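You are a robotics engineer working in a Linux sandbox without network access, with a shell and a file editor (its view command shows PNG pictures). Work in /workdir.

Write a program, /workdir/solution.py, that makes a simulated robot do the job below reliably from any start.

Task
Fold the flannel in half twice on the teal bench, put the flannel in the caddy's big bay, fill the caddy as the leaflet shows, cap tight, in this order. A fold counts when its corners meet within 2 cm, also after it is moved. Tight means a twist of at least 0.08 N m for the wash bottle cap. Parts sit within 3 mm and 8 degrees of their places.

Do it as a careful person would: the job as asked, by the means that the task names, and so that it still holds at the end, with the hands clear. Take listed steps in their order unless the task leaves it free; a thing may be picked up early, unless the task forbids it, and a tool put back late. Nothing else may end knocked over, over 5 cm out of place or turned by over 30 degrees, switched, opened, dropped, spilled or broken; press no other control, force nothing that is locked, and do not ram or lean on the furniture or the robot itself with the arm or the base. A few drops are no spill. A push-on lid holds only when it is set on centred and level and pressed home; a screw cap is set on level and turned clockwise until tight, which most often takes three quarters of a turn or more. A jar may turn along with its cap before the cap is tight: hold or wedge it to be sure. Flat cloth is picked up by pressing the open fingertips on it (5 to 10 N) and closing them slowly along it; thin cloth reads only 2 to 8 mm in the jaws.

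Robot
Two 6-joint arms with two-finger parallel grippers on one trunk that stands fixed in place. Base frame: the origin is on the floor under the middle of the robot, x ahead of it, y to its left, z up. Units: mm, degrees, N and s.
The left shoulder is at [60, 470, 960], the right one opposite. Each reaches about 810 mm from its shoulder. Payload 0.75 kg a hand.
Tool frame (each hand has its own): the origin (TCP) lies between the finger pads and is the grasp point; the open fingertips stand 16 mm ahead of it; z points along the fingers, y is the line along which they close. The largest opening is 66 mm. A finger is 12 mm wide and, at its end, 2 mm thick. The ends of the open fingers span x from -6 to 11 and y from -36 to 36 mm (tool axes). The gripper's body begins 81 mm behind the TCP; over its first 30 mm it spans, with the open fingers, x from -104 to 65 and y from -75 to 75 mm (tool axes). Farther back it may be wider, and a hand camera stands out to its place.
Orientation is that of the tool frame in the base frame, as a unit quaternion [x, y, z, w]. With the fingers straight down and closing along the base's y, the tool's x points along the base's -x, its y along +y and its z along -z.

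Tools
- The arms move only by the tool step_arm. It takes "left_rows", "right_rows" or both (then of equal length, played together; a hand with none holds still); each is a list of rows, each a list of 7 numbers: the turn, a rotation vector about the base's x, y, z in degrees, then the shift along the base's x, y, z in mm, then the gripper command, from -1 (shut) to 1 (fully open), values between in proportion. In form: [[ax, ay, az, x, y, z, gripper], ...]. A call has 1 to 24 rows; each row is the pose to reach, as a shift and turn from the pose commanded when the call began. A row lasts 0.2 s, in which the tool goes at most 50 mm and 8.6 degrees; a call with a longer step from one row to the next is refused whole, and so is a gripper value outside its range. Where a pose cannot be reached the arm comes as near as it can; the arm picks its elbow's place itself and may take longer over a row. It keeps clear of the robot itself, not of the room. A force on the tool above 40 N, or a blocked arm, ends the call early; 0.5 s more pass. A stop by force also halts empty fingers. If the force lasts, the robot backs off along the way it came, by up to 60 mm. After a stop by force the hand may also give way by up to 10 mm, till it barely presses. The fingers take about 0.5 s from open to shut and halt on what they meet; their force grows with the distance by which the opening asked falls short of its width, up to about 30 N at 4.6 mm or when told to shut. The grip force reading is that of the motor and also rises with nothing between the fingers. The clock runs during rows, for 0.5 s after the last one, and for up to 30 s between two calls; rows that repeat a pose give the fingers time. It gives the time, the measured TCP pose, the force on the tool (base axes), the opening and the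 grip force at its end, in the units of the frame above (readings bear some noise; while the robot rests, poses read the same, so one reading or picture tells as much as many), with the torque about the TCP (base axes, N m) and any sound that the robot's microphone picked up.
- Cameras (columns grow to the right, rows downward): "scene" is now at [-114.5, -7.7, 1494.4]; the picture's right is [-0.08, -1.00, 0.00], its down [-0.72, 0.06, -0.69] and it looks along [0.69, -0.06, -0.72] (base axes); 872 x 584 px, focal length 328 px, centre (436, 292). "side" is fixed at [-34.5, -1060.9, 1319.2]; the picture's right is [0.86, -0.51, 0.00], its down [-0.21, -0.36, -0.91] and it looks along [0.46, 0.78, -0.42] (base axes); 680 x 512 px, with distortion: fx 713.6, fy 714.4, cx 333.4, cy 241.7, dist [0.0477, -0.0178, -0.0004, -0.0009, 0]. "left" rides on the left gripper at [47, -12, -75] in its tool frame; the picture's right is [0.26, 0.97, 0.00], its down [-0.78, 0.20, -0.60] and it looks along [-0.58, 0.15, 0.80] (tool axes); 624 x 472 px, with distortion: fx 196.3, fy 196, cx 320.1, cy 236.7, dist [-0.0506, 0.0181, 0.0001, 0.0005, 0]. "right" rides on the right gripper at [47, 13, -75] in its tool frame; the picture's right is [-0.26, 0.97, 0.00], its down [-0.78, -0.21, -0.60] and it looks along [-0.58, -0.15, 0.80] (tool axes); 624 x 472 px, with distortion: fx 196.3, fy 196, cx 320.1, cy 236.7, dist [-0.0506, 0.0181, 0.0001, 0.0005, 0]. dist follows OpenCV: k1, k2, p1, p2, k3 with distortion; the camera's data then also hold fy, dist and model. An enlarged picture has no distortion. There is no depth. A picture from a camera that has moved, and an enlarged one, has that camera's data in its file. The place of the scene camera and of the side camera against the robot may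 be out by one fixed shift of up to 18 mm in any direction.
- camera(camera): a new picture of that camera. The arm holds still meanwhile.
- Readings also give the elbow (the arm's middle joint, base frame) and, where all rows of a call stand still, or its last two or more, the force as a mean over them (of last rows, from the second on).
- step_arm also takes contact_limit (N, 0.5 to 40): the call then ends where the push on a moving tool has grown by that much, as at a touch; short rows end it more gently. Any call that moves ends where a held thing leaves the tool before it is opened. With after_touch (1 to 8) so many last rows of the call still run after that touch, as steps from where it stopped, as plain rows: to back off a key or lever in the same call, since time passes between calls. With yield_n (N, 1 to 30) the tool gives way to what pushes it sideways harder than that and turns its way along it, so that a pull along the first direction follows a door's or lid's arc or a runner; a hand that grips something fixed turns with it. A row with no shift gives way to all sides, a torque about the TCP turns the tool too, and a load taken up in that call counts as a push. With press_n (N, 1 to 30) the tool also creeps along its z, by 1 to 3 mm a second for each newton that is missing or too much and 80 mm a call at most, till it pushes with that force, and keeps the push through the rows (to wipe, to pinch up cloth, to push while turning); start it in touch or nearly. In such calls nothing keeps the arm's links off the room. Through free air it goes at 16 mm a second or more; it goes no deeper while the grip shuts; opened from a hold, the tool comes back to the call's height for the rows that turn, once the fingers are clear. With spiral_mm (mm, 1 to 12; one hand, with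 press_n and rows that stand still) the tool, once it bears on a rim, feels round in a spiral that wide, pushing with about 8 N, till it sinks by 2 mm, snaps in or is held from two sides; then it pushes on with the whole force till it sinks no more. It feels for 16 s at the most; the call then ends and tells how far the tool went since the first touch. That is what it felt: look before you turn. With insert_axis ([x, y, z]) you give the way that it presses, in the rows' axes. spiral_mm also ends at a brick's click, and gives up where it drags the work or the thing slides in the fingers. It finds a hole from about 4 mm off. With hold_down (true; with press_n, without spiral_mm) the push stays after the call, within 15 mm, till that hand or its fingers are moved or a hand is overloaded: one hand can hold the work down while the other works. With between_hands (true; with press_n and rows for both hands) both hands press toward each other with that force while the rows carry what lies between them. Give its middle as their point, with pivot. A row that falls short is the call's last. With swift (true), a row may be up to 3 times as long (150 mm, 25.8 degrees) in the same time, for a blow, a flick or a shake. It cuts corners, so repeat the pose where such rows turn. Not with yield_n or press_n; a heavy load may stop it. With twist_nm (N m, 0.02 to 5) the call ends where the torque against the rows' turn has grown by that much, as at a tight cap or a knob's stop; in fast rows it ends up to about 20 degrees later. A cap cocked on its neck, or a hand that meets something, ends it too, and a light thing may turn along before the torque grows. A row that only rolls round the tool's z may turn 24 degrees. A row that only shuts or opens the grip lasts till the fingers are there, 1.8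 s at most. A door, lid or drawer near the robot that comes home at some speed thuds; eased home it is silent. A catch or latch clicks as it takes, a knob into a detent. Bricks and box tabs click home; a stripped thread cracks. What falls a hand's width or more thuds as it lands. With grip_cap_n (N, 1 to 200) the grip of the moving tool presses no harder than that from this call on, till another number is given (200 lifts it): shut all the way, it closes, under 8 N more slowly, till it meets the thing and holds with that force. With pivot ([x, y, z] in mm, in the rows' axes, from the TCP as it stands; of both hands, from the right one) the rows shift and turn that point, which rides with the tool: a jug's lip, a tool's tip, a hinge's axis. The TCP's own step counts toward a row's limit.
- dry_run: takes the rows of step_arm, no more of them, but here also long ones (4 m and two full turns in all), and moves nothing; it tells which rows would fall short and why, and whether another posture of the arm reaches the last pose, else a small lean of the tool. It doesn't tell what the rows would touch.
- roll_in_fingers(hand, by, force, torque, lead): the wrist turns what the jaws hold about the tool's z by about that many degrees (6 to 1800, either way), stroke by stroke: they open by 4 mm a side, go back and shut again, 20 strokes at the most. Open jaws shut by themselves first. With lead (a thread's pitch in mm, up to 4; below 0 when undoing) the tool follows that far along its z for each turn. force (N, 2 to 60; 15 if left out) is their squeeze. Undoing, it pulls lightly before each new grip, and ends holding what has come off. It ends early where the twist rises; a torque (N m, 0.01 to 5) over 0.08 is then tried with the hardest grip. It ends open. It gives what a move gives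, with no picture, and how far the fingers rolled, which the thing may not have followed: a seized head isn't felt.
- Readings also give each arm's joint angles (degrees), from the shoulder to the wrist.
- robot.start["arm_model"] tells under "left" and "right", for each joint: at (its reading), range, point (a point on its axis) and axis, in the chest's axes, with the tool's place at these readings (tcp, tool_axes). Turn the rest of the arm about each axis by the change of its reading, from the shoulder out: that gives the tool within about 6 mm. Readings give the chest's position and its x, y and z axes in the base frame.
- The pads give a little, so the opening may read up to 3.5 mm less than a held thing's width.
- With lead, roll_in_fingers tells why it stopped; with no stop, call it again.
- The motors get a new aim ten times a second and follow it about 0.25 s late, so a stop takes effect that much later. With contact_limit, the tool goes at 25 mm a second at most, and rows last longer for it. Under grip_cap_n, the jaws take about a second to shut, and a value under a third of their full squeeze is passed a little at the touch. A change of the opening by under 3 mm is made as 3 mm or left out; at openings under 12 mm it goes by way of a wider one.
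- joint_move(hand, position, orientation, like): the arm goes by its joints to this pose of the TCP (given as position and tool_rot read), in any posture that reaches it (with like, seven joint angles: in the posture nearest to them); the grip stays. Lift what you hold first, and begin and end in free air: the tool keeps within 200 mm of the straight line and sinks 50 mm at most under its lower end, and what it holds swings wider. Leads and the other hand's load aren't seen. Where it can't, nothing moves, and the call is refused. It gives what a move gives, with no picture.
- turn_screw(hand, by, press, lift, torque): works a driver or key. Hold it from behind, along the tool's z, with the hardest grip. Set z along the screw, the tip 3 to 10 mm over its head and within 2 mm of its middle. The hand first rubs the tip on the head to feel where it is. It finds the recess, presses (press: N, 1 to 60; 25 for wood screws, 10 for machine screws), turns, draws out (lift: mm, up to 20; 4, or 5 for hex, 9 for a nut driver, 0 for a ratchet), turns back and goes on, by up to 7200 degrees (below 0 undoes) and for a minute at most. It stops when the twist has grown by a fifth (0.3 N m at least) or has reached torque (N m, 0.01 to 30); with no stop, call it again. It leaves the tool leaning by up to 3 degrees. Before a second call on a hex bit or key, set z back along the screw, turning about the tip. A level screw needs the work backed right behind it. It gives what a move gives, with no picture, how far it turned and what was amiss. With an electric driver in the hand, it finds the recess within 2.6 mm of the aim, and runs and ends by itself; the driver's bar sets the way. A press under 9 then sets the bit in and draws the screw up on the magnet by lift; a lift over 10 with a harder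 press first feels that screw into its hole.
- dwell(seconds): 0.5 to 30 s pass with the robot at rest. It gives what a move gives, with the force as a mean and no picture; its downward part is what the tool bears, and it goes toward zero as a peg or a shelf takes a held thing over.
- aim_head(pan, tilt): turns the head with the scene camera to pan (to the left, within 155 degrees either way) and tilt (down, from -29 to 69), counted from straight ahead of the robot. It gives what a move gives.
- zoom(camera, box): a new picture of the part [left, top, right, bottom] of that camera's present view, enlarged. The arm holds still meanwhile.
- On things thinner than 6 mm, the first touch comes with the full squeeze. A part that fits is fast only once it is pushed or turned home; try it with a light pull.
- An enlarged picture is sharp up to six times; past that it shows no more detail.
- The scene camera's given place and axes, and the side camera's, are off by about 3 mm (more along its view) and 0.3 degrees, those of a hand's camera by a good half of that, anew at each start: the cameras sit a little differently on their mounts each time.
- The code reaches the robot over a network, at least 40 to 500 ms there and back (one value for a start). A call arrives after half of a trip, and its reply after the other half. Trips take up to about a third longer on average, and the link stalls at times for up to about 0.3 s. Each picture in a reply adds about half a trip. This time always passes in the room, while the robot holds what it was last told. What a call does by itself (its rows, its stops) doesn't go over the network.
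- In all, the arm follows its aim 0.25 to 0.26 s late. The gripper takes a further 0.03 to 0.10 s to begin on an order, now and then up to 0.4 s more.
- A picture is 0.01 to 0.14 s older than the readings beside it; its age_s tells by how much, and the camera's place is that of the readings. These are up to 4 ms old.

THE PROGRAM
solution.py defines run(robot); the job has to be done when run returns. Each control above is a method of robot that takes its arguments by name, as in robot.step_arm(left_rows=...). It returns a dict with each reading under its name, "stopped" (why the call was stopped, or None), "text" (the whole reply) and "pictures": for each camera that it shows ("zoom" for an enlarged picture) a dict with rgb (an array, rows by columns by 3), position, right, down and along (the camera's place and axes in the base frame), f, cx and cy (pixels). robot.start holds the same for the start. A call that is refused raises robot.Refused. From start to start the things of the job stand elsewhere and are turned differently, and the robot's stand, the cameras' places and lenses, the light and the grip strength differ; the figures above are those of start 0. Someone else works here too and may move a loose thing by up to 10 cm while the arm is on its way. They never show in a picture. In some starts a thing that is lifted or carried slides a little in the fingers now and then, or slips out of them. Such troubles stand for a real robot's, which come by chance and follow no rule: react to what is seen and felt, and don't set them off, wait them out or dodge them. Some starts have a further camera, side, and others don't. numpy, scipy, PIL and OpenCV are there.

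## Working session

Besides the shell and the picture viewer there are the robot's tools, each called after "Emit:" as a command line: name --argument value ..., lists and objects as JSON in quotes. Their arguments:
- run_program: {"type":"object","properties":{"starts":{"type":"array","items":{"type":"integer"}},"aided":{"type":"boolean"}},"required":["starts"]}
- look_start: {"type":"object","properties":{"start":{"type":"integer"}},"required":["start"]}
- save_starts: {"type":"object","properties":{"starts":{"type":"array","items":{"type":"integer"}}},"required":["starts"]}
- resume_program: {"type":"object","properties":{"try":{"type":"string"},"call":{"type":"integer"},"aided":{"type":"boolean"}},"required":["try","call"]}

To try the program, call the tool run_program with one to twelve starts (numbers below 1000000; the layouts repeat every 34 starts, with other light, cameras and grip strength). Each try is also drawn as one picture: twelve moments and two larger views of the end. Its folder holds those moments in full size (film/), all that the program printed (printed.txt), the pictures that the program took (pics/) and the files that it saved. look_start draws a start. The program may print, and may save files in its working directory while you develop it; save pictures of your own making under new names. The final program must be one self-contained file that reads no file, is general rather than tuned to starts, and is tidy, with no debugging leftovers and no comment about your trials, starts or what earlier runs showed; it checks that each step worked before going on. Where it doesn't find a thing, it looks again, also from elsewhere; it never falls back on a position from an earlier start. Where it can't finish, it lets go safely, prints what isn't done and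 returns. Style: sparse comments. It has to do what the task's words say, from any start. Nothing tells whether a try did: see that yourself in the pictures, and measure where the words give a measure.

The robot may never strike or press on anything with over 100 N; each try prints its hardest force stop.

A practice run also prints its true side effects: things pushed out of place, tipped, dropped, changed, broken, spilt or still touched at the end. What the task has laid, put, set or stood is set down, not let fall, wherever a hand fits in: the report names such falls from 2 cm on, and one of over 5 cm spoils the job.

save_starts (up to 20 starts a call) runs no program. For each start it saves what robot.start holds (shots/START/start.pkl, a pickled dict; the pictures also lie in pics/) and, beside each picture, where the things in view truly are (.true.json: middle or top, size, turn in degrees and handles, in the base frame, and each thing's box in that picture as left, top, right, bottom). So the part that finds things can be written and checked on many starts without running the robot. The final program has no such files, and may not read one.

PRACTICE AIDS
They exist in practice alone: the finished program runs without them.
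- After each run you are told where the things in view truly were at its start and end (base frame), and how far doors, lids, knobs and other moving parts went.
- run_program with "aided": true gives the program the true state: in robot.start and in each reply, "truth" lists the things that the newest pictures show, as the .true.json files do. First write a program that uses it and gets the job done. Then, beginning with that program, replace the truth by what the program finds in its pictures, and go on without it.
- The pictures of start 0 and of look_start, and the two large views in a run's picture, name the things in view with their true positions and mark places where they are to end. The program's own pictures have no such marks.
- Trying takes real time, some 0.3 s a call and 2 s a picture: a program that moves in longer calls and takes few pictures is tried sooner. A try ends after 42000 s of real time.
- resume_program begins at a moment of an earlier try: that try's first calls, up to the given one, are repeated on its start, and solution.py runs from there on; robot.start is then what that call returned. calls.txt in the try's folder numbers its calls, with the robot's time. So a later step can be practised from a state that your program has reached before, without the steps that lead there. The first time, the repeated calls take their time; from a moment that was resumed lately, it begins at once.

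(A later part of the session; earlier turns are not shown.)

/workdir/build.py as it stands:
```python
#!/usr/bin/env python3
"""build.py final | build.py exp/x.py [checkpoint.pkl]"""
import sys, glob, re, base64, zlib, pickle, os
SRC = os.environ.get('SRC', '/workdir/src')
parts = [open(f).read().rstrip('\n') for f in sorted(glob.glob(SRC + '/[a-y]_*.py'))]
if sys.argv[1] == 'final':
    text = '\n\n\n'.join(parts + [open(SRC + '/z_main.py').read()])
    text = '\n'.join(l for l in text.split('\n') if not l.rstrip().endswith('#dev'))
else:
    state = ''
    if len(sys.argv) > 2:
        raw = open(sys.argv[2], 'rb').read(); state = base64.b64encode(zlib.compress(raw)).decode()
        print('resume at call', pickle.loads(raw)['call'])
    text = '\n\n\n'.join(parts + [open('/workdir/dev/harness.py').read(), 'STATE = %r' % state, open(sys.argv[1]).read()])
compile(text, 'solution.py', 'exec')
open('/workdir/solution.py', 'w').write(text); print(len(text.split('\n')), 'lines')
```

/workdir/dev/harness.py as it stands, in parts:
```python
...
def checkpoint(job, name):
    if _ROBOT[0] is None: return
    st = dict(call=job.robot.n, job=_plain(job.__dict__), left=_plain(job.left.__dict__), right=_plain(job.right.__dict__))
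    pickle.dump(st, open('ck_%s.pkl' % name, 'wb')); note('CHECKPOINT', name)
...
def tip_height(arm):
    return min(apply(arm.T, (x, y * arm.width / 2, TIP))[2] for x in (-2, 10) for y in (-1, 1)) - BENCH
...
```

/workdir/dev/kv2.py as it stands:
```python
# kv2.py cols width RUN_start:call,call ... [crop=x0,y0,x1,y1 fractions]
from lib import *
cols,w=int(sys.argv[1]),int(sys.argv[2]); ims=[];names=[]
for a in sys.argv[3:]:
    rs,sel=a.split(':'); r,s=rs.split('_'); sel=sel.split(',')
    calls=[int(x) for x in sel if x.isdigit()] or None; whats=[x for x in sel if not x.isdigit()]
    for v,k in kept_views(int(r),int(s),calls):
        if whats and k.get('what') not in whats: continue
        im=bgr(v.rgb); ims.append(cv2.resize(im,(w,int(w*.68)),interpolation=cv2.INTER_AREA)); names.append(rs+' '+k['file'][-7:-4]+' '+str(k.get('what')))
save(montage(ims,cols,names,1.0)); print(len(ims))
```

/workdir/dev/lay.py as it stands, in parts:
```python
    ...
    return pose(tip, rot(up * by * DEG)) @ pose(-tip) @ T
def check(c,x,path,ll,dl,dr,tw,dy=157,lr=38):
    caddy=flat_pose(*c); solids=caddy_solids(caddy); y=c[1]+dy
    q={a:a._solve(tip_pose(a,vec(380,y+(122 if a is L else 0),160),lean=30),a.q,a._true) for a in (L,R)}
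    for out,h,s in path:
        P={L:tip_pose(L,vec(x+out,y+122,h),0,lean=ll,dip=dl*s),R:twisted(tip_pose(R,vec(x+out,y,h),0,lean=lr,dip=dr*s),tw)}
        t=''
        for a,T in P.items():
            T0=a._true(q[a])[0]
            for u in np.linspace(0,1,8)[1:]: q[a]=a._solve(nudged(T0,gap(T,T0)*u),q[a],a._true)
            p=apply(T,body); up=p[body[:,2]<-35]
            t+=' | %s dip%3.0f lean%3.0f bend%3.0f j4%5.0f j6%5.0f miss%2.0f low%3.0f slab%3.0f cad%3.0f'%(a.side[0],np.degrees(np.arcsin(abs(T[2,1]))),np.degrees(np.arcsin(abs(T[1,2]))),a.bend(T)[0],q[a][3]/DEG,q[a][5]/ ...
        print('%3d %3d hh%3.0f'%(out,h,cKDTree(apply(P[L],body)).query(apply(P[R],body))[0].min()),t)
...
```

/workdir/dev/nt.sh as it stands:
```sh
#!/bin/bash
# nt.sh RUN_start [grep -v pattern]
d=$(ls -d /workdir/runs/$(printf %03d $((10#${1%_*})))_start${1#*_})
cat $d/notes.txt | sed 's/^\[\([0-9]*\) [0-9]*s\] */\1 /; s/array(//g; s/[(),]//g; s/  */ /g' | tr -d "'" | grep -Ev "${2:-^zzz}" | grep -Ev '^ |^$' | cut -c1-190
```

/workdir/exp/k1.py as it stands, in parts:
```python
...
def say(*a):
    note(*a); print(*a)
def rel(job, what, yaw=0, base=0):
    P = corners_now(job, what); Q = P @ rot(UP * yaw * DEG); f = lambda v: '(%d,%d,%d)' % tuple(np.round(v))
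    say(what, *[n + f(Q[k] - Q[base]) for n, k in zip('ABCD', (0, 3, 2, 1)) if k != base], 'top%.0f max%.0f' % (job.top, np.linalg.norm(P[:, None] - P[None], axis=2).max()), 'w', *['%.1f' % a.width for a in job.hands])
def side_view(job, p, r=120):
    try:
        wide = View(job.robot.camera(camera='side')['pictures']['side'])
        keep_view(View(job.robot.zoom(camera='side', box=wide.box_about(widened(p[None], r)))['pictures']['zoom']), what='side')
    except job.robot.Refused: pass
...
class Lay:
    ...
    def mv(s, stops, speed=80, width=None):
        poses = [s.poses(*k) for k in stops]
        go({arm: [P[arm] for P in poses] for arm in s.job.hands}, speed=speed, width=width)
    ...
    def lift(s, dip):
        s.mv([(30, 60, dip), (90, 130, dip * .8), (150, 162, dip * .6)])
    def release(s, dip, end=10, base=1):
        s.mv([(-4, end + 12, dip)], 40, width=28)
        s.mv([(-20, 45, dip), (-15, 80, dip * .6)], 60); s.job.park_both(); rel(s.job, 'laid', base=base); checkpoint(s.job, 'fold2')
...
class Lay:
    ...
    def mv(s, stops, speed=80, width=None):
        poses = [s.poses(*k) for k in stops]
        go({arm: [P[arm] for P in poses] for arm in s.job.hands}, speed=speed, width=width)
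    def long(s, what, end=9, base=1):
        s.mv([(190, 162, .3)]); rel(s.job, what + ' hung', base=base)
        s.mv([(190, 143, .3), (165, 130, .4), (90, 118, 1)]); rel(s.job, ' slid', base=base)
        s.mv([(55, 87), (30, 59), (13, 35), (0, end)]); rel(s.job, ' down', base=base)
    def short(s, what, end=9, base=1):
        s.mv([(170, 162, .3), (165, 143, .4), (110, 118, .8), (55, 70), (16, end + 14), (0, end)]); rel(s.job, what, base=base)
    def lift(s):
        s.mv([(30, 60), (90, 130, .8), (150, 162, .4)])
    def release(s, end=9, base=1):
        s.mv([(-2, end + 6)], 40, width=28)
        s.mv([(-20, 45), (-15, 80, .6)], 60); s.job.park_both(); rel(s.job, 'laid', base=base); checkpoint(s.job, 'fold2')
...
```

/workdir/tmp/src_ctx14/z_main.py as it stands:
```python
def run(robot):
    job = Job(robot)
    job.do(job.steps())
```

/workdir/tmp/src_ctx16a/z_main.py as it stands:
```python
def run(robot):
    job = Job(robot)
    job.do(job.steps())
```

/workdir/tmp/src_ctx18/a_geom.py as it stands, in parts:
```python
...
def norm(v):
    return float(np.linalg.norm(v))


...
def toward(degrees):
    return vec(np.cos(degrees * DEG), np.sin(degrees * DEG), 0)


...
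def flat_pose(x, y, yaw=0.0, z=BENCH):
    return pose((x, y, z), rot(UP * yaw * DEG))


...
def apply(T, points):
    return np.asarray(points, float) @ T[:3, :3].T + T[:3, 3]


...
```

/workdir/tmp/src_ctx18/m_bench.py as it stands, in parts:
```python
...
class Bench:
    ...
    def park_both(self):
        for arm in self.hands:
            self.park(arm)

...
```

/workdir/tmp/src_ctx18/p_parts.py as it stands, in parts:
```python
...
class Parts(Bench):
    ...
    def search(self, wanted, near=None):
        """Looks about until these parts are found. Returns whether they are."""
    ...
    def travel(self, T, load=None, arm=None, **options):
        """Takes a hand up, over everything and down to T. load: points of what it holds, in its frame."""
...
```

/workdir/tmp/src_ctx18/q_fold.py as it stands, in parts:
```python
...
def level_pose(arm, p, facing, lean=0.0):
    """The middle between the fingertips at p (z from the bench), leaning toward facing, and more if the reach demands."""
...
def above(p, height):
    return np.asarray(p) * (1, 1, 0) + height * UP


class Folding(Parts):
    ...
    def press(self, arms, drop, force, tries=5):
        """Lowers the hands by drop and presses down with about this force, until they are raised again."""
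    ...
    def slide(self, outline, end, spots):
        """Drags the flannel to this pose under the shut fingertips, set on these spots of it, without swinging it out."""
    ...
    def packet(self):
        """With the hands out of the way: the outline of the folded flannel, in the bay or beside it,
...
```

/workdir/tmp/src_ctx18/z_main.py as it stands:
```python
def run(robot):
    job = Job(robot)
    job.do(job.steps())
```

```bash
cd /workdir/dev && ls -d ../runs/11[1-5]* && ./nt.sh $(ls -d ../runs/113* | sed 's/.*runs\/\([0-9]*\)_start/\1_/') 'settle|press|line|tips' | tail -22; ls ../runs/113*/ck* ../runs/107*/ck* ../runs/116*/ck*; cat ../exp/m5.py | head -60
```

```text
../runs/111_start62
../runs/112_start62
../runs/113_start62
../runs/114_start62
../runs/115_start62
80 TRUE flannel [[601 -23 1] [298 -28 1] [296 -29 3] [597 -18 4]] top 16.00 AB 7 DC 3 max 305
91 LAYERS pinched bottom 278 top 275 A-B [ 5. -4. -3.] D-C [ 2. 2. -2.] top 18.00 w 29.60 29.20 9.80 11.20
93 LAYERS pinched bottom 285 top 282 A-B [ 5. -5. -3.] D-C [ 2. 2. -2.] top 19.00 w 32.00 30.40 -4.70 -3.50
95 LAYERS pinched bottom 268 top 268 A-B [ 0. -11. -3.] D-C [ 0. 1. -2.] top 20.00 w 1.60 2.40 0.60 -0.30
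96 CHECKPOINT lifted
97 TRUE lifted [[450 -35 16] [431 -16 17] [428 -16 20] [455 -21 23]] top 171.00 AB 16 DC 4 max 29
99 TRUE lifted [[568 -28 9] [553 -17 12] [548 -18 14] [574 -14 20]] top 165.00 AB 19 DC 5 max 27
101 TRUE half [[552 -31 1] [544 -10 1] [531 -17 1] [549 -19 3]] top 128.00 AB 13 DC 15 max 25
103 TRUE half [[547 -30 1] [539 -9 1] [526 -17 1] [543 -19 6]] top 80.00 AB 13 DC 15 max 25
105 TRUE half [[526 -28 1] [523 -7 1] [513 -13 1] [521 -17 7]] top 24.00 AB 13 DC 12 max 21
112 TRUE flannel [[527 -28 1] [523 -7 1] [513 -13 1] [522 -18 6]] top 23.00 AB 12 DC 12 max 21
112 CHECKPOINT fold2
112 END wall 132.53 cpu 2.11
../runs/107_start62/ck_turned.pkl
../runs/113_start62/ck_fold2.pkl
../runs/113_start62/ck_lifted.pkl
../runs/116_start22/ck_beside.pkl
../runs/116_start22/ck_cal.pkl
../runs/116_start22/ck_draped.pkl
../runs/116_start22/ck_fold1.pkl
../runs/116_start22/ck_fold2.pkl
../runs/116_start22/ck_inside.pkl
../runs/116_start22/ck_over.pkl
../runs/116_start22/ck_placed.pkl
../runs/116_start22/ck_stowed.pkl
../runs/116_start22/ck_turned.pkl
../runs/116_start24/ck_beside.pkl
../runs/116_start24/ck_cal.pkl
../runs/116_start24/ck_draped.pkl
../runs/116_start24/ck_fold1.pkl
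../runs/116_start24/ck_fold2.pkl
../runs/116_start24/ck_inside.pkl
../runs/116_start24/ck_over.pkl
../runs/116_start24/ck_placed.pkl
../runs/116_start24/ck_stowed.pkl
../runs/116_start24/ck_turned.pkl
../runs/116_start5/ck_beside.pkl
../runs/116_start5/ck_cal.pkl
../runs/116_start5/ck_draped.pkl
../runs/116_start5/ck_fold1.pkl
../runs/116_start5/ck_fold2.pkl
../runs/116_start5/ck_inside.pkl
../runs/116_start5/ck_over.pkl
../runs/116_start5/ck_placed.pkl
../runs/116_start5/ck_stowed.pkl
../runs/116_start5/ck_turned.pkl
WIDTH, FORCE = 52, 10
def line_near(view, guess, ahead, within):
    """Where the cream line that runs across ahead passes near guess; None if none shows."""
    steps = np.arange(-within - 8, within + 8.1, 0.5)
    pixels = view.project(guess + steps[:, None, None] * ahead + np.arange(-12, 13)[:, None] * np.cross(UP, ahead))
    red = np.ma.masked_array(view.pick(redness(view), pixels), ~view.sees(pixels, 1))
    profile = np.ma.median(np.ma.masked_less(red, 0.1), 1)
    dips = ndimage.gaussian_filter1d((np.ma.median(profile) - profile).filled(0), 4) * (np.abs(steps) <= within)
    near = (dips > dips.max() / 2) & (np.abs(steps - steps[dips.argmax()]) < 8)
    note('   line', dips.max(), near.sum() / 2, steps[near].mean() if near.any() else None, profile.count() / len(steps))
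    return guess + ahead * steps[near].mean() if dips.max() > 0.12 else None

def layers(job, view, what):
    keep_view(view, what=what)
    A, D, C, B = np.array(true_thing(job.robot, 'flannel')[0]['own_corners'])
    note('  LAYERS', what, 'bottom %.0f top %.0f' % (norm(A - D), norm(B - C)), 'A-B', A - B, 'D-C', D - C, 'top', true_thing(job.robot, 'flannel')[0]['top_z'] - BENCH, 'w', job.left.width, job.right.width, job.left.value('wrist_force')[2], job.right.value('wrist_force')[2])

def experiment(job):
    view, outline = job.flannel()
    L, R = job.hands
    yaw, c = outline.yaw, outline.corners
    ahead = toward(yaw)
    local = apply(inv(outline.T), outline.points)
    across = local[np.abs(local[:, 0]) < 22, 1]
    mids = {L: apply(outline.T, (0, across.max() - 26, 3)), R: apply(outline.T, (0, across.min() + 24, 3))}
    mids = {a: line_near(view, m, ahead, 25) for a, m in mids.items()}
    width = WIDTH
    look = lambda what: cloth_note(job, job.scene(widened(outline.corners, 40)), what)
    at = lambda h: {arm: above(m - ahead * width / 2, h) for arm, m in mids.items()}
    job.hover(at(30), yaw, width=width)
    job.move([at(14)], 40, yaw, True, width=width)
    for a in job.hands:
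        v = a.look(widened(mids[a][None], 40)); m = line_near(v, mids[a], ahead, 14); keep_view(v, what='line', seen=m)
        mids[a] = m
    job.move([at(10)], 40, yaw, True, width=width)
    job.press(job.hands, 9, FORCE)
    note('tips', [(a.side, apply(a.T, (4, 0, TIP)) - above(mids[a], BENCH)) for a in mids])
    for w in (31, 'up', 0):
        if w == 'up':
            for a in job.hands: a.push = 0.0
            go({a: [shifted(a.aim, 8 * UP)] for a in job.hands}, speed=30)
            note('tips', [(a.side, apply(a.T, (4, 0, TIP)) - above(mids[a], BENCH), tip_height(a)) for a in mids])
        else:
            set_widths(job.hands, w, 5)
        layers(job, job.scene(widened(np.array(list(mids.values())), 60)), 'pinched')
    job.move([{a: above(m, h) for a, m in mids.items()} for h in (60, 160)], 80, yaw)
    job.mids, job.yaw = [mids[a] for a in job.hands], yaw
    checkpoint(job, 'lifted')
    look('lifted')
    at = lambda dx, h: {a: above(m + toward(0) * dx, h) for a, m in mids.items()}
    job.move([at(115, 155)], 80, yaw, dip=15)
    look('lifted')
    job.move([at(100, 143), at(45, 118)], 90, yaw, dip=15)
    look('half')
    job.move([at(-10, 70)], 70, yaw, dip=20)
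    look('half')
    job.move([at(-65, 12)], 70, yaw, dip=25)
    look('half')
    set_widths(job.hands, 20, 2)
    job.move([at(-75, 25), at(-60, 70)], 60, yaw, dip=15, width=20)
```

```bash
cd /workdir/dev
sed -i 's/def check(c,x,path,ll,dl,dr,tw,dy=157,lr=38):/def check(c,x,path,ll,dl,dr,tw,dy=157,lr=38,ap=122):/; s/y+122/y+ap/' lay.py; cat > /tmp/t.py <<'E'
from lay import *
path=[(190,143,.3),(95,118,1),(0,9,1)]
for c in ((485,-170),):
    for ll,dl,dr,tw,lr in ((10,42,0,0,38),(18,42,0,0,38),(10,42,0,0,46),(10,42,0,-12,42)):
        print(c,ll,dl,dr,tw,lr); check(c,365,path,ll,dl,dr,tw,lr=lr,ap=102)
E
python3 - < /tmp/t.py
```

```text
(485, -170) 10 42 0 0 38
190 143 hh  2  | l dip 13 lean 10 bend 71 j4    0 j6  -53 miss 0 low189 slab300 cad192 | r dip  6 lean 38 bend 61 j4   32 j6  -67 miss 0 low175 slab306 cad130
 95 118 hh 41  | l dip 42 lean 10 bend 30 j4  -58 j6    6 miss 0 low131 slab152 cad174 | r dip  0 lean 38 bend 49 j4   39 j6  -73 miss 0 low153 slab217 cad109
  0   9 hh 41  | l dip 42 lean 10 bend 32 j4  -89 j6   51 miss 0 low 22 slab 42 cad105 | r dip  0 lean 38 bend 28 j4   64 j6  -97 miss 0 low 44 slab104 cad 21
(485, -170) 18 42 0 0 38
190 143 hh  3  | l dip 13 lean 18 bend 62 j4    9 j6  -60 miss 0 low185 slab300 cad193 | r dip  6 lean 38 bend 61 j4   32 j6  -67 miss 0 low175 slab306 cad130
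 95 118 hh 63  | l dip 42 lean 18 bend 19 j4  -66 j6   12 miss 0 low128 slab153 cad175 | r dip  0 lean 38 bend 49 j4   39 j6  -73 miss 0 low153 slab217 cad109
  0   9 hh 63  | l dip 42 lean 18 bend 27 j4 -113 j6   72 miss 0 low 19 slab 42 cad126 | r dip  0 lean 38 bend 28 j4   64 j6  -97 miss 0 low 44 slab104 cad 21
(485, -170) 10 42 0 0 46
190 143 hh  6  | l dip 13 lean 10 bend 71 j4    0 j6  -53 miss 0 low189 slab300 cad192 | r dip  0 lean 46 bend 63 j4   43 j6  -72 miss 0 low164 slab312 cad132
 95 118 hh 53  | l dip 42 lean 10 bend 30 j4  -58 j6    6 miss 0 low131 slab152 cad174 | r dip  0 lean 46 bend 45 j4   54 j6  -87 miss 0 low139 slab214 cad109
  0   9 hh 53  | l dip 42 lean 10 bend 32 j4  -89 j6   51 miss 0 low 22 slab 42 cad105 | r dip  0 lean 46 bend 31 j4   87 j6 -121 miss 0 low 30 slab104 cad  8
(485, -170) 10 42 0 -12 42
190 143 hh  2  | l dip 13 lean 10 bend 71 j4    0 j6  -53 miss 0 low189 slab300 cad192 | r dip  3 lean 41 bend 48 j4   36 j6  -62 miss 0 low168 slab297 cad131
 95 118 hh 30  | l dip 42 lean 10 bend 30 j4  -58 j6    6 miss 0 low131 slab152 cad174 | r dip  0 lean 41 bend 35 j4   45 j6  -69 miss 0 low146 slab204 cad108
  0   9 hh 30  | l dip 42 lean 10 bend 32 j4  -89 j6   51 miss 0 low 22 slab 42 cad105 | r dip  0 lean 41 bend 19 j4   91 j6 -113 miss 0 low 37 slab 87 cad 14
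```

```bash
cd /workdir && sed -i 's/162, \.3)/162, 1)/g; s/143, \.3)/143, 1)/; s/130, \.4)/130, 1)/; s/143, \.4)/143, 1)/; s/118, \.8)/118, 1)/; s/(90, 130, \.8), (150, 162, \.4)/(90, 130), (150, 162)/' exp/k2_base.py && cat > /tmp/v.py <<'E'
def experiment(self):
    L = Lay(self, 380, 14, 42, 0); L.y -= 0
    L.long('L42', base=2); L.lift()
    L.short('short42', base=2); L.lift()
    L.lean, L.dip = 22, 20; L.rdip = 0; L.long('L20', base=2); L.lift()
    L.lean, L.dip = 14, 42; L.rdip = -12; L.long('L42R-12', base=2)
    L.release(base=2)
E
cat exp/k_base.py exp/k2_base.py /tmp/v.py > exp/k1.py && ./build.py exp/k1.py runs/113_start62/ck_lifted.pkl
```

```text
resume at call 96
2302 lines
```

Emit:
resume_program --try "113_start62" --call 96 --aided true

```text
start 62: the program ran to its end; ended at 271 s after 30 calls; force stops 0; side effects: none; picture: runs/135_start62/film.png
truly, at the start (base frame, mm): flannel middle [492.0, 115.0, 741.0], its own corners [[315.0, 249.0, 741.0], [357.0, -50.0, 741.0], [658.0, -15.0, 741.0], [617.0, 285.0, 743.0]], 100% lying open; teal bench top [620.0, -20.0, 740.0], turned -90.0 degrees; caddy's big bay top [551.0, -170.0, 748.0], turned -90.0 degrees; velvet record brush middle [347.0, -338.0, 758.0], turned -91.0 degrees; record wash bottle middle [290.0, -314.0, 780.0], turned -92.0 degrees; record weight middle [469.0, -522.0, 758.0], turned 115.0 degrees; spindle adapter middle [569.0, -467.0, 749.0], turned 72.0 degrees; spindle adapter middle [639.0, -420.0, 749.0], turned 13.0 degrees; stylus brush middle [495.0, -317.0, 760.0], turned 131.0 degrees; wash bottle cap middle [448.0, -422.0, 749.0], turned 84.0 degrees; brush stand middle [595.0, -335.0, 749.0], turned 180.0 degrees; record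 care caddy middle [485.0, -170.0, 761.0], turned -90.0 degrees
truly, at the end (base frame, mm): flannel middle [434.0, 46.0, 747.0], its own corners [[509.0, -33.0, 742.0], [505.0, -23.0, 741.0], [485.0, -32.0, 741.0], [505.0, -23.0, 748.0]], 26% lying open; teal bench top [620.0, -20.0, 740.0], turned -90.0 degrees; caddy's big bay top [551.0, -170.0, 748.0], turned -90.0 degrees; velvet record brush middle [347.0, -338.0, 758.0], turned -91.0 degrees; record wash bottle middle [290.0, -314.0, 780.0], turned -92.0 degrees; record weight middle [469.0, -522.0, 758.0], turned 115.0 degrees; spindle adapter middle [569.0, -467.0, 749.0], turned 72.0 degrees; spindle adapter middle [639.0, -420.0, 749.0], turned 13.0 degrees; stylus brush middle [495.0, -317.0, 760.0], turned 131.0 degrees; wash bottle cap middle [448.0, -422.0, 749.0], turned 84.0 degrees; brush stand middle [595.0, -335.0, 749.0], turned 180.0 degrees; record care caddy middle [485.0, -170.0, 761.0], turned -90.0 degrees
L42 hung A(23,0,-8) B(37,16,4) D(10,3,-5) top173 max41 w 1.6 2.0
 slid A(20,1,0) B(13,17,4) D(15,12,0) top130 max22 w 1.6 2.0
 down A(23,-2,0) B(19,13,7) D(20,10,0) top31 max24 w 1.6 2.0
short42 A(23,-5,0) B(18,7,7) D(18,9,0) top31 max24 w 1.6 2.0
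L20 hung A(22,-6,-9) B(35,3,7) D(-1,3,-7) top171 max39 w 1.6 2.0
 slid A(22,-10,0) B(11,-6,4) D(18,10,0) top131 max24 w 1.6 2.0
 down A(24,-12,0) B(15,-6,4) D(21,9,0) top25 max27 w 1.6 2.0
L42R-12 hung A(16,1,-11) B(29,13,5) D(3,6,-10) top172 max32 w 1.6 2.0
 slid A(23,3,1) B(18,12,4) D(19,11,0) top131 max23 w 1.6 2.0
 down A(23,-1,1) B(20,9,7) D(20,9,0) top32 max23 w 1.6 2.0
laid A(24,-1,1) B(20,9,7) D(20,9,0) top34 max24 w 27.6 28.0
```

```bash
cd /workdir && cat > /tmp/v.py <<'E'
def experiment(self):
    L = Lay(self, 440, 14, 42, 0)
    L.short('short', base=2)
    L.mv([(-30, 9)]); rel(self, ' +30', base=2)
    L.mv([(-35, 3)]); rel(self, ' low', base=2)
    L.mv([(-45, 40)]); rel(self, ' up40', base=2)
    L.mv([(-75, 40)]); rel(self, ' +30', base=2)
    L.mv([(-88, 9)]); rel(self, ' down', base=2)
    L.rdip = 22; L.mv([(-88, 9)]); rel(self, ' rdip', base=2)
    side_view(self, vec(400, L.y + 30, BENCH + 20), 90)
    L.mv([(-40, 90), (60, 160)]); L.lean, L.dip, L.rdip = 26, 15, 15; L.mv([(130, 160)]); L.x = 400
    L.mv([(165, 143), (110, 118)]); L.dip = L.rdip = 20;  L.mv([(55, 70)]); rel(self, 'as113', base=2); L.dip = L.rdip = 25; L.mv([(0, 12)]); rel(self, ' down', base=2)
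    L.release(base=2)
E
cat exp/k_base.py exp/k2_base.py /tmp/v.py > exp/k1.py && ./build.py exp/k1.py runs/113_start62/ck_lifted.pkl
```

```text
resume at call 96
2308 lines
```

Emit:
resume_program --try "113_start62" --call 96 --aided true

```text
start 62: the program ran to its end; ended at 243 s after 26 calls; force stops 0; side effects: none; picture: runs/136_start62/film.png
truly, at the start (base frame, mm): flannel middle [492.0, 115.0, 741.0], its own corners [[315.0, 249.0, 741.0], [357.0, -50.0, 741.0], [658.0, -15.0, 741.0], [617.0, 285.0, 743.0]], 100% lying open; teal bench top [620.0, -20.0, 740.0], turned -90.0 degrees; caddy's big bay top [551.0, -170.0, 748.0], turned -90.0 degrees; velvet record brush middle [347.0, -338.0, 758.0], turned -91.0 degrees; record wash bottle middle [290.0, -314.0, 780.0], turned -92.0 degrees; record weight middle [469.0, -522.0, 758.0], turned 115.0 degrees; spindle adapter middle [569.0, -467.0, 749.0], turned 72.0 degrees; spindle adapter middle [639.0, -420.0, 749.0], turned 13.0 degrees; stylus brush middle [495.0, -317.0, 760.0], turned 131.0 degrees; wash bottle cap middle [448.0, -422.0, 749.0], turned 84.0 degrees; brush stand middle [595.0, -335.0, 749.0], turned 180.0 degrees; record care caddy middle [485.0, -170.0, 761.0], turned -90.0 degrees
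truly, at the end (base frame, mm): flannel middle [463.0, 48.0, 745.0], its own corners [[541.0, -32.0, 741.0], [538.0, -14.0, 741.0], [525.0, -23.0, 741.0], [529.0, -27.0, 745.0]], 28% lying open; teal bench top [620.0, -20.0, 740.0], turned -90.0 degrees; caddy's big bay top [551.0, -170.0, 748.0], turned -90.0 degrees; velvet record brush middle [347.0, -338.0, 758.0], turned -91.0 degrees; record wash bottle middle [290.0, -314.0, 780.0], turned -92.0 degrees; record weight middle [469.0, -522.0, 758.0], turned 115.0 degrees; spindle adapter middle [569.0, -467.0, 749.0], turned 72.0 degrees; spindle adapter middle [639.0, -420.0, 749.0], turned 13.0 degrees; stylus brush middle [495.0, -317.0, 760.0], turned 131.0 degrees; wash bottle cap middle [448.0, -422.0, 749.0], turned 84.0 degrees; record care caddy middle [485.0, -170.0, 761.0], turned -90.0 degrees; brush stand middle [595.0, -335.0, 749.0], turned 180.0 degrees; leaflet middle [797.0, -185.0, 873.0], turned -85.0 degrees
short A(24,-2,0) B(18,11,6) D(14,12,0) top28 max24 w 1.6 2.0
 +30 A(25,-2,0) B(19,12,7) D(15,12,0) top27 max25 w 1.6 2.0
 low A(25,0,0) B(19,13,7) D(15,12,0) top27 max25 w 1.6 2.0
 up40 A(25,0,0) B(19,13,7) D(15,12,0) top54 max25 w 1.6 2.0
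 +30 A(24,0,0) B(18,13,7) D(14,12,0) top54 max24 w 1.6 2.0
 down A(25,0,0) B(20,12,6) D(16,12,0) top28 max25 w 1.6 2.0
 rdip A(25,0,0) B(20,12,7) D(16,12,0) top28 max25 w 1.6 2.0
as113 A(25,-8,0) B(12,-3,4) D(14,10,0) top83 max26 w 1.6 2.0
 down A(16,-9,0) B(3,-4,4) D(13,9,0) top27 max18 w 1.6 2.0
^^^^^^^^
  File "solution.py", line 552, in play
    raise Stopped(stop)
<run_path>.Stopped: left hand out of reach, approached as far as the arm can
```

```bash
cd /workdir/dev
cat > st.py <<'E'
# st.py RUN[_start].. : 3D/xy corner spread at each TRUE note after the second fold
import sys,glob,re,numpy as np
for a in sys.argv[1:]:
    r=a.split('_')
    for d in sorted(glob.glob('/workdir/runs/%03d_start%s'%(int(r[0]),r[1] if len(r)>1 else '*'))):
        out=[]
        for l in open(d+'/notes.txt'):
            m=re.search(r'\[(\d+) .*TRUE (\w+) (\[\[.*?\]\])',l)
            if m:
                P=np.array(eval(m.group(3)),float); D=P[:,None]-P[None]
                if np.linalg.norm(D,axis=2).max()<130 and m.group(2) in ('flannel','packet','laid'): out.append('%s%.0f/%.0f'%(m.group(2)[0],np.linalg.norm(D,axis=2).max(),np.linalg.norm(D[...,:2],axis=2).max()))
            elif 'CHECKPOINT' in l and l.split()[-1] in ('fold2','beside','stowed'): out.append(l.split()[-1][:4].upper())
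        print(d.split('/')[-1],' '.join(out))
E
python3 st.py 104 116; cat ../tmp/src_ctx14/q_fold.py | sed -n 1,400p | awk '/def corner\(/,/# Into the bay/' 
```

```text
104_start107 FOLD f18/13 p18/13 p18/14 p14/14 p15/15 BESI p18/17 p17/14 p17/14 STOW p17/14
104_start35 FOLD f26/26 p26/26 p27/27 p26/26 p27/27 BESI p36/36 p22/14 p15/15 STOW p15/15
104_start37 FOLD f26/24 p26/24 p26/25 p22/21 p20/20 p20/20 BESI p17/17 p14/13 p15/14 STOW p15/14
104_start42 FOLD f17/14 p17/14 p18/15 p18/15 p18/15 BESI p21/19 p16/13 p16/13 STOW p16/13
104_start50 FOLD f19/15 p19/15 p19/17 p18/16 p18/17 BESI p22/22 p16/16 p17/16 STOW p16/16
104_start58 FOLD f94/94 p94/94 p90/90 p91/91 p93/93 BESI p99/98 p98/98 p100/100 STOW p100/100
104_start59 FOLD f16/11 p16/11 p17/10 p16/10 p18/10 BESI p17/12 p15/7 p15/7 STOW p15/7
104_start61 FOLD f26/18 p26/18 p26/18 p19/17 p21/18 BESI p18/12 p18/10 p16/9 STOW p16/9
104_start62 FOLD f29/20 p29/20 p28/19 p25/17 p25/16 BESI p30/21 p33/17 p25/14 STOW p25/13
104_start75 FOLD f21/15 p21/15 p22/16 p21/15 p22/16 BESI p23/18 p27/6 p16/10 STOW p16/10
104_start81 FOLD f39/39 p39/39 p37/37 p38/38 p37/37 BESI p32/32 p38/37 p38/37 STOW p38/37
104_start82 FOLD f26/21 p26/21 p26/20 p26/20 p25/20 BESI p30/27 p25/19 p22/19 STOW p22/19
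116_start22 FOLD f28/26 p28/26 p28/26 p30/30 p30/30 BESI p38/38 p33/33 p36/35 STOW
116_start24 FOLD f30/29 p30/29 p31/27 p28/26 p27/25 BESI p36/34 p30/26 p33/26 STOW
116_start5 FOLD f108/107 p108/107 p113/112 p113/113 p113/112 p113/112 BESI p36/36 p33/32 p33/33 STOW
    def corner(self, arm, guess, ahead, inward, layers, inset=14, within=30):
        view = arm.look(widened(guess[None], 35 + max(within, 30)))
        view.hide(apply(self.caddy, box_corners((-165, -103, 0), (165, 103, RIM))), 6)
        seen = corner_in(view, guess, ahead, inward, 1.5 * layers, inset, within)
        note('  corner', arm.side, seen if seen is None else (seen[:2], (seen - guess)[:2])); keep_view(view, what='corner', guess=guess, seen=seen)  #dev
        return seen

    def gather(self, arms):
        """Shuts the pressing fingers slowly. Returns False if a stop cut that short."""
        try:
            set_widths(arms, 0, int(arms[0].width / 13) + 1)
        except Stopped:
            return False
        return True

    def pinch(self, outline, layers):
        """Pinches up the near edge, with all its layers, by its two corners.
        Returns False if it is no longer where the outline has it."""
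        (width, insets, dip, force), yaw = PINCHES[layers], outline.yaw
        ahead, inward = toward(yaw), {self.left: toward(yaw - 90), self.right: toward(yaw + 90)}
        corners, inset, missing = dict(zip(self.hands, outline.corners)), dict(zip(self.hands, insets)), self.hands

        def at(height, forward=0.0):
            return {arm: above(corners[arm] + inset[arm] * inward[arm] + (forward - 5.5) * ahead, height) for arm in self.hands}

        def left_behind(arm):
            seen = self.corner(arm, corners[arm], ahead, inward[arm], layers)
            return seen is not None and (seen - corners[arm]) @ (ahead + inward[arm]) < 20

        self.hover(at(40), yaw, width=width, dip=dip)
        for attempt in range(6):
            for arm in missing:
                seen = self.corner(arm, corners[arm], ahead, inward[arm], layers, inset[arm])
                if not attempt and (seen is None or norm(seen - corners[arm]) > 16):
                    return False
                corners[arm] = corners[arm] if seen is None else seen
            self.move([at(7 + layers)], 60, yaw, True, missing, width=width, dip=dip)
            self.press(missing, 7 + layers, force + min(attempt, 3))
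            note('  tips', [(a.side, apply(a.T, (4, -np.sign(a.shoulder[1]) * width / 2, TIP)) - at(BENCH)[a]) for a in missing])  #dev
            if self.gather(missing):
                note('  shut', self.left.width, self.right.width)  #dev
                self.move([at(35, width / 2 + 8)], 60, yaw)
                missing = [arm for arm in self.hands if arm.width < 1.1 * min(layers, 2) or layers > 1 and left_behind(arm)]
                note('  pinched', self.left.width, self.right.width, [a.side for a in missing])  #dev
                if not missing:
                    self.hold = norm(corners[self.left] - corners[self.right]) / 2 - vec(*insets)
                    return True
                self.move([at(4 + 2 * layers, width / 2 + 8)], 50, yaw)
            set_widths(missing, width, 2)
            self.move([at(40)], 60, yaw, False, missing, width=width, dip=dip)
        raise Trouble("the flannel could not be pinched up")

    def apart(self, middle, yaw=0.0, lifts=(0, 0)):
        return {arm: middle + toward(yaw + 90) * out + UP * lift for arm, out, lift in zip(self.hands, self.hold * (1, -1), lifts)}

    def far_corners(self, marks, doubts, layers):
        """Corrects the marks of the far corners that lie on the bench, each by no more than its doubt, which then shrinks."""
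        for k, (arm, way) in enumerate(zip(self.hands, (-90, 90))):
            seen = self.corner(arm, marks[k], toward(180), toward(way), layers, within=doubts[k])
            if seen is not None:
                marks[k], doubts[k] = (marks[k] + seen) / 2 if doubts[k] < 10 else seen, 8

    def draw_back(self, outline, layers, corners):
        """Draws the held flannel into the lane. Returns the marks of its far corners, and their doubts."""
        _, far, edge = self.lane
        track, cramp, lifts = edge + outline.half[1] - 3, max(450 - far, 0), np.zeros(2)
        for _ in range(2):
            self.move([self.apart(vec(far - back + cramp, track, height + cramp), lifts=lifts)
                       for back, height in ((190, 85), (232, 100))], 90)
            self.move([self.apart(vec(far - 130, track, 92))], 80)
            marks, doubts = above(corners + (far - HALF, track, 0), BENCH), [55, 55]
            self.far_corners(marks, doubts, layers)
            lifts = np.clip(marks[:, 0] - far, 0, 35)
            if lifts.max() < 12:
                break
        return marks, doubts

    def laid_ends(self, marks, layers, turned, patch, ends):
        """Where the ends of the held edge will lie once it unrolls: roughly by the crease, then finely by the pattern."""
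        middle, frame = marks.mean(0), flat_pose(*marks.mean(0)[:2], heading(marks[0] - marks[1]) - 90)
        view = self.scene(widened(np.r_[marks, marks - (HALF + 10, 0, 0)], 30))
        local = apply(inv(frame), flannel_points(view, middle - (220, 170, 0), middle + (0, 170, 0), 7))
        crease = np.median([local[np.abs(local[:, 1] - y) < 6, 0].min(initial=0) for y in (-40, 0, 40)])
        if not -190 < crease < -100:
            raise Stopped("the flannel did not follow the hands")
        guess = laid_on(ends, marks + UP * 5 * layers + frame[:3, 0] * (2 * crease + 288), turned) @ turned
        T, score = self.pattern.find(view, guess, *patch)
        note('  crease', crease, score, gap(T, guess)[:2]); cloth_note(self, view, 'over', marks=marks, ends=apply(T, ends), lines=apply(T, self.pattern.patch(*patch)))  #dev
        return apply(T if score > 0.45 else guess, ends)

    def fold(self, outline, layers, turned, patch, ends):
        """Lays the held edge on the far one, and anew while it misses. turned: the pose of the pattern on the turned
        part if all were exact; patch: the bounds of a piece that will lie flat; ends: the two ends of the held edge."""
        (bites, spare, weights), low = map(np.array, LAYS[layers]), 7 + 4 * layers
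        marks, doubts = self.draw_back(outline, layers, apply(turned, ends))
        yaw = heading(marks[0] - marks[1]) - 90
        ahead, points = toward(yaw), self.apart(above((marks + spare).mean(0), low), yaw)
        points = {arm: points[arm] - ahead * bite for arm, bite in zip(self.hands, bites)}

        def arc(*stops):
            return [{arm: above(p - ahead * back, height) for arm, p in points.items()} for back, height in stops]

        for left in (4, 3, 2, 1, 0):
            self.move(arc((45, 80), (17, 52), (4, 28), (0, low)), 70, yaw)
            self.far_corners(marks, doubts, layers)
            at = self.laid_ends(marks, layers, turned, patch, ends)
            hinge, misses = at.mean(0) - ahead * HALF, (marks + spare - at)[:, :2] * weights
            ways = (np.stack([np.tile(ahead, (2, 1)), np.cross(UP, at - hinge)], -1)[:, :2] * weights[..., None]).reshape(4, 2)
            slip, turn = np.linalg.lstsq(ways, misses.ravel(), rcond=None)[0]
            note('  over', (marks + spare - at)[:, :2].round(1).tolist(), slip, turn / DEG)  #dev
            if not left or np.abs(ways @ (slip, turn)).max() < (2.8 if left > 1 else 4):
                break
            self.move(arc((25, 50), (70, 88)), 80, yaw)
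            points = {arm: p + ahead * slip * 1.15 + np.cross(UP, p - hinge) * turn * 0.8 for arm, p in points.items()}
        checkpoint(self, 'over%d' % layers)  #dev
        self.unroll(points, at, yaw, 3 + 3 * layers)
        cloth_note(self, self.scene(widened(marks, 30)), 'unrolled')  #dev

    def unroll(self, points, ends, yaw, height):
        """Opens the jaws forward from where the nearer fingers are, so that the edge unrolls, and strokes it out to its ends."""
        widths, ahead = vec(12, 22, 34, 50), toward(yaw)
        poses = [self.poses(points, yaw, width=width) for width in widths]
        play({arm: (arm.commands([P[arm] for P in poses]), arm.grip_for(widths)) for arm in self.hands})
        points = {arm: above(points[arm] + ahead * ((end - points[arm]) @ ahead - 8), height) for arm, end in zip(self.hands, ends)}
        self.move([points], 50, yaw, width=44, dip=8)
        self.press(self.hands, 5, 4, 2)
        self.move([{arm: above(p, 35) for arm, p in points.items()}], 80, yaw, width=44, dip=8)

    def first_fold(self, outline):
        """Tows the open flannel if its near corners are cramped or far to reach, or else folds it."""
        lack = max(self.left.error[6] + 265, self.caddy[0, 3] - 195) - outline.corners[:2, 0].min()
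        beyond = min(norm((outline.corners[1] - self.right.shoulder)[:2]) - 625, outline.corners[1:3, 1].min() - self.caddy[1, 3] - 125)
        if lack > 0:
            self.tow(self.left, apply(outline.T, (125, np.clip(12 * outline.yaw, -50, 110), 0)), toward(0) * (lack + 12))
        elif beyond > 18:
            self.tow(self.left, apply(outline.T, (-30, -130, 0)), toward(-90) * beyond)
        elif self.pinch(outline, 1):
            self.fold(outline, 1, TURNED_OVER, ((-85, -200), (-15, 200)), self.pattern.corners[:2])
            checkpoint(self, 'fold1')  #dev

    def second_fold(self, outline):
        """Turns the halved flannel lengthwise into the lane, with its crease to the left, or else folds it again."""
        near, _, edge = self.lane
        crosswise = outline.half[0] < outline.half[1]
        if crosswise or abs(outline.yaw) > 15 or norm(outline.corners[:2].mean(0)[:2] - (near, edge + HALF / 2)) > 35:
            spots = apply(flat_pose(0, 0, 90 * crosswise, 0), [(110, 52, 0), (-130, -55, 0)])
            self.slide(outline, flat_pose(near + HALF, edge + HALF / 2, -4 - 90 * crosswise), dict(zip(self.hands, spots)))
            checkpoint(self, 'turned')  #dev
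        elif self.pinch(outline, 2):
            turned = flat_pose(0, HALF / 2, -90, 0) @ TURNED_OVER @ TURNED_ROUND
            self.fold(outline, 2, turned, ((15, -85), (200, -15)), np.array([self.pattern.middles[1], self.pattern.corners[2]]))
            checkpoint(self, 'fold2')  #dev

    def fold_twice(self):
        """Looks at the flannel before each step, and goes by the size that it has."""
        for _ in range(14):
            view, outline = self.flannel()
            try:
                if outline.measures(HALF, HALF, 28):
                    return
                if outline.measures(2 * HALF + 8, 2 * HALF + 8, 22):
                    outline.complete()
                    self.pattern = self.pattern or Pattern(view, outline)
                    self.first_fold(outline)
                elif self.pattern and outline.measures(HALF, 2 * HALF, 32):
                    self.second_fold(outline)
                else:
                    raise Trouble("the flannel does not lie flat and square")
            except Stopped:
                self.let_be()
        raise Trouble("the flannel could not be taken by its corners")

    # Into the bay
```

```bash
cd /workdir
cat > exp/k3_base.py <<'E'
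def look_rel(job, what, yaw=0, base=0):
    job.park_both(); rel(job, what, yaw, base)
def turn(job, by, y=200, x=0):
    outline = job.packet()[0]
    spot = 62 * toward(30 if by > 0 else 100)
    job.slide(outline, flat_pose(max(job.caddy[0, 3] + x, 390), job.caddy[1, 3] + y, by), {job.left: spot, job.right: -spot})
def shove(job, steps, what, yaw, base, lean=40, height=1.0, width=66, dx=0):
    outline = job.packet()[0]; arm = job.left
    local = apply(inv(job.caddy), outline.points); mid = local[:, 0].mean() + dx
    back, front = local[:, 1].max(), local[:, 1].min(); say('back', round(back), 'front', round(front))
    at = lambda y, h: level_pose(arm, above(apply(job.caddy, (mid, y, 0)), h), -90, lean)
    job.travel(at(back + 16, 40), arm=arm, width=width)
    arm.go(at(back + 16, 10), speed=60, trim=True); job.press([arm], 10 - height, 2, 2)
    for length in steps:
        arm.go(at(103 + length, height), speed=30); rel(job, ' push%d h%.0f' % (length, tip_height(arm)), yaw, base)
    arm.go(at(103 + length + 20, 10), at(103 + length + 25, 50), speed=50)
    look_rel(job, what, yaw, base)
E
cat > /tmp/v.py <<'E'
def experiment(self):
    look_rel(self, 'start')
    turn(self, 90); look_rel(self, 'turned', 90); checkpoint(self, 'turned')
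    shove(self, (160, 152, 146, 140), 'shoved', 90, 0)
E
cat exp/k_base.py exp/k3_base.py /tmp/v.py > exp/k1.py && ./build.py exp/k1.py runs/123_start24/ck_fold2.pkl
```

```text
resume at call 109
2290 lines
```

Emit:
resume_program --try "123_start24" --call 109 --aided true

```text
start 24: the program ran to its end; ended at 271 s after 38 calls; force stops 0; side effects: none; picture: runs/137_start24/film.png
truly, at the start (base frame, mm): flannel middle [406.0, 283.0, 741.0], its own corners [[210.0, 385.0, 741.0], [301.0, 98.0, 741.0], [592.0, 184.0, 741.0], [501.0, 472.0, 743.0]], 100% lying open; teal bench top [520.0, 80.0, 740.0], turned -90.0 degrees; caddy's big bay top [451.0, -70.0, 748.0], turned -90.0 degrees; velvet record brush middle [486.0, -302.0, 758.0], turned -178.0 degrees; record wash bottle middle [569.0, -226.0, 780.0], turned 74.0 degrees; record weight middle [655.0, -370.0, 758.0], turned -44.0 degrees; spindle adapter middle [381.0, -317.0, 749.0], turned 168.0 degrees; spindle adapter middle [318.0, -422.0, 749.0], turned -52.0 degrees; stylus brush middle [253.0, -250.0, 760.0], turned -116.0 degrees; wash bottle cap middle [305.0, -262.0, 749.0], turned 152.0 degrees; record care caddy middle [385.0, -70.0, 761.0], turned -90.0 degrees; leaflet middle [716.0, 76.0, 873.0], turned -98.0 degrees; brush stand middle [495.0, -235.0, 749.0], turned 180.0 degrees
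truly, at the end (base frame, mm): flannel middle [386.0, 111.0, 746.0], its own corners [[304.0, 61.0, 741.0], [315.0, 34.0, 743.0], [318.0, 34.0, 742.0], [322.0, 39.0, 741.0]], 27% lying open; teal bench top [520.0, 80.0, 740.0], turned -90.0 degrees; caddy's big bay top [451.0, -70.0, 748.0], turned -90.0 degrees; velvet record brush middle [486.0, -302.0, 758.0], turned -178.0 degrees; record wash bottle middle [569.0, -226.0, 780.0], turned 74.0 degrees; record weight middle [655.0, -370.0, 758.0], turned -44.0 degrees; spindle adapter middle [381.0, -317.0, 749.0], turned 168.0 degrees; spindle adapter middle [318.0, -422.0, 749.0], turned -52.0 degrees; stylus brush middle [253.0, -250.0, 760.0], turned -116.0 degrees; wash bottle cap middle [305.0, -262.0, 749.0], turned 152.0 degrees; brush stand middle [495.0, -235.0, 749.0], turned 180.0 degrees
start B(-21,-19,0) C(-28,-15,1) D(-28,-11,2) top27 max32 w 19.8 20.1
turned B(-24,-15,0) C(-31,-9,1) D(-30,-6,2) top27 max32 w 0.0 0.0
back 298 front 118
 push160 h-1 B(-23,-18,0) C(-30,-13,1) D(-30,-10,2) top29 max33 w 65.7 0.0
 push152 h-1 B(-22,-18,0) C(-29,-13,1) D(-30,-10,2) top29 max32 w 65.7 0.0
 push146 h-2 B(-22,-18,0) C(-29,-13,1) D(-30,-10,2) top29 max32 w 65.7 0.0
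 push140 h-1 B(-23,-18,0) C(-27,-14,1) D(-27,-11,2) top29 max30 w 65.7 0.0
shoved B(-22,-18,0) C(-27,-14,1) D(-27,-11,2) top27 max30 w 65.7 0.0
```

```bash
cd /workdir/dev && python3 kv2.py 3 520 137_24:110,111,112,113,114,115,116,117,118,119,120,121,122,123,124,125,126,127,128,129,130,131,132,133,134,135,136,137,138,139,140,141,142,143,144,145,146,147,148
```

```text
9
```

View /workdir/tmp/a.png

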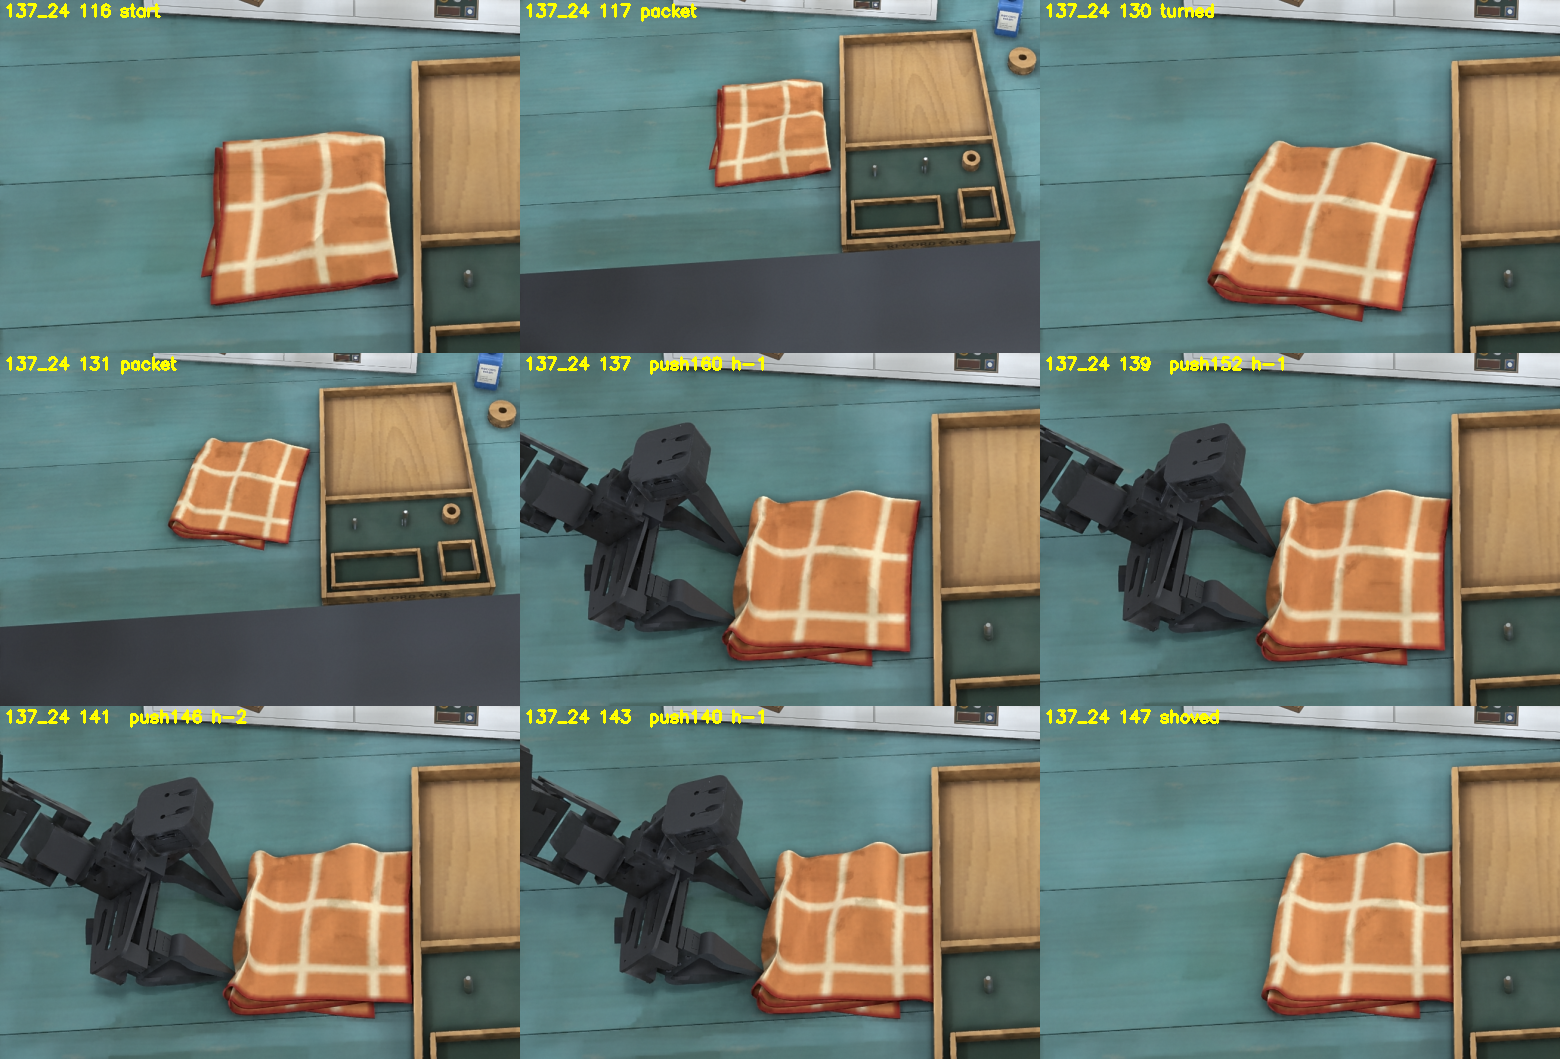

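```bash
cd /workdir && cat > /tmp/v.py <<'E'
def experiment(self):
    shove(self, (134, 126, 118, 110), 'shoved', 90, 0, dx=-12)
E
cat exp/k_base.py exp/k3_base.py /tmp/v.py > exp/k1.py && ./build.py exp/k1.py runs/137_start24/ck_turned.pkl
```

```text
resume at call 130
2288 lines
```

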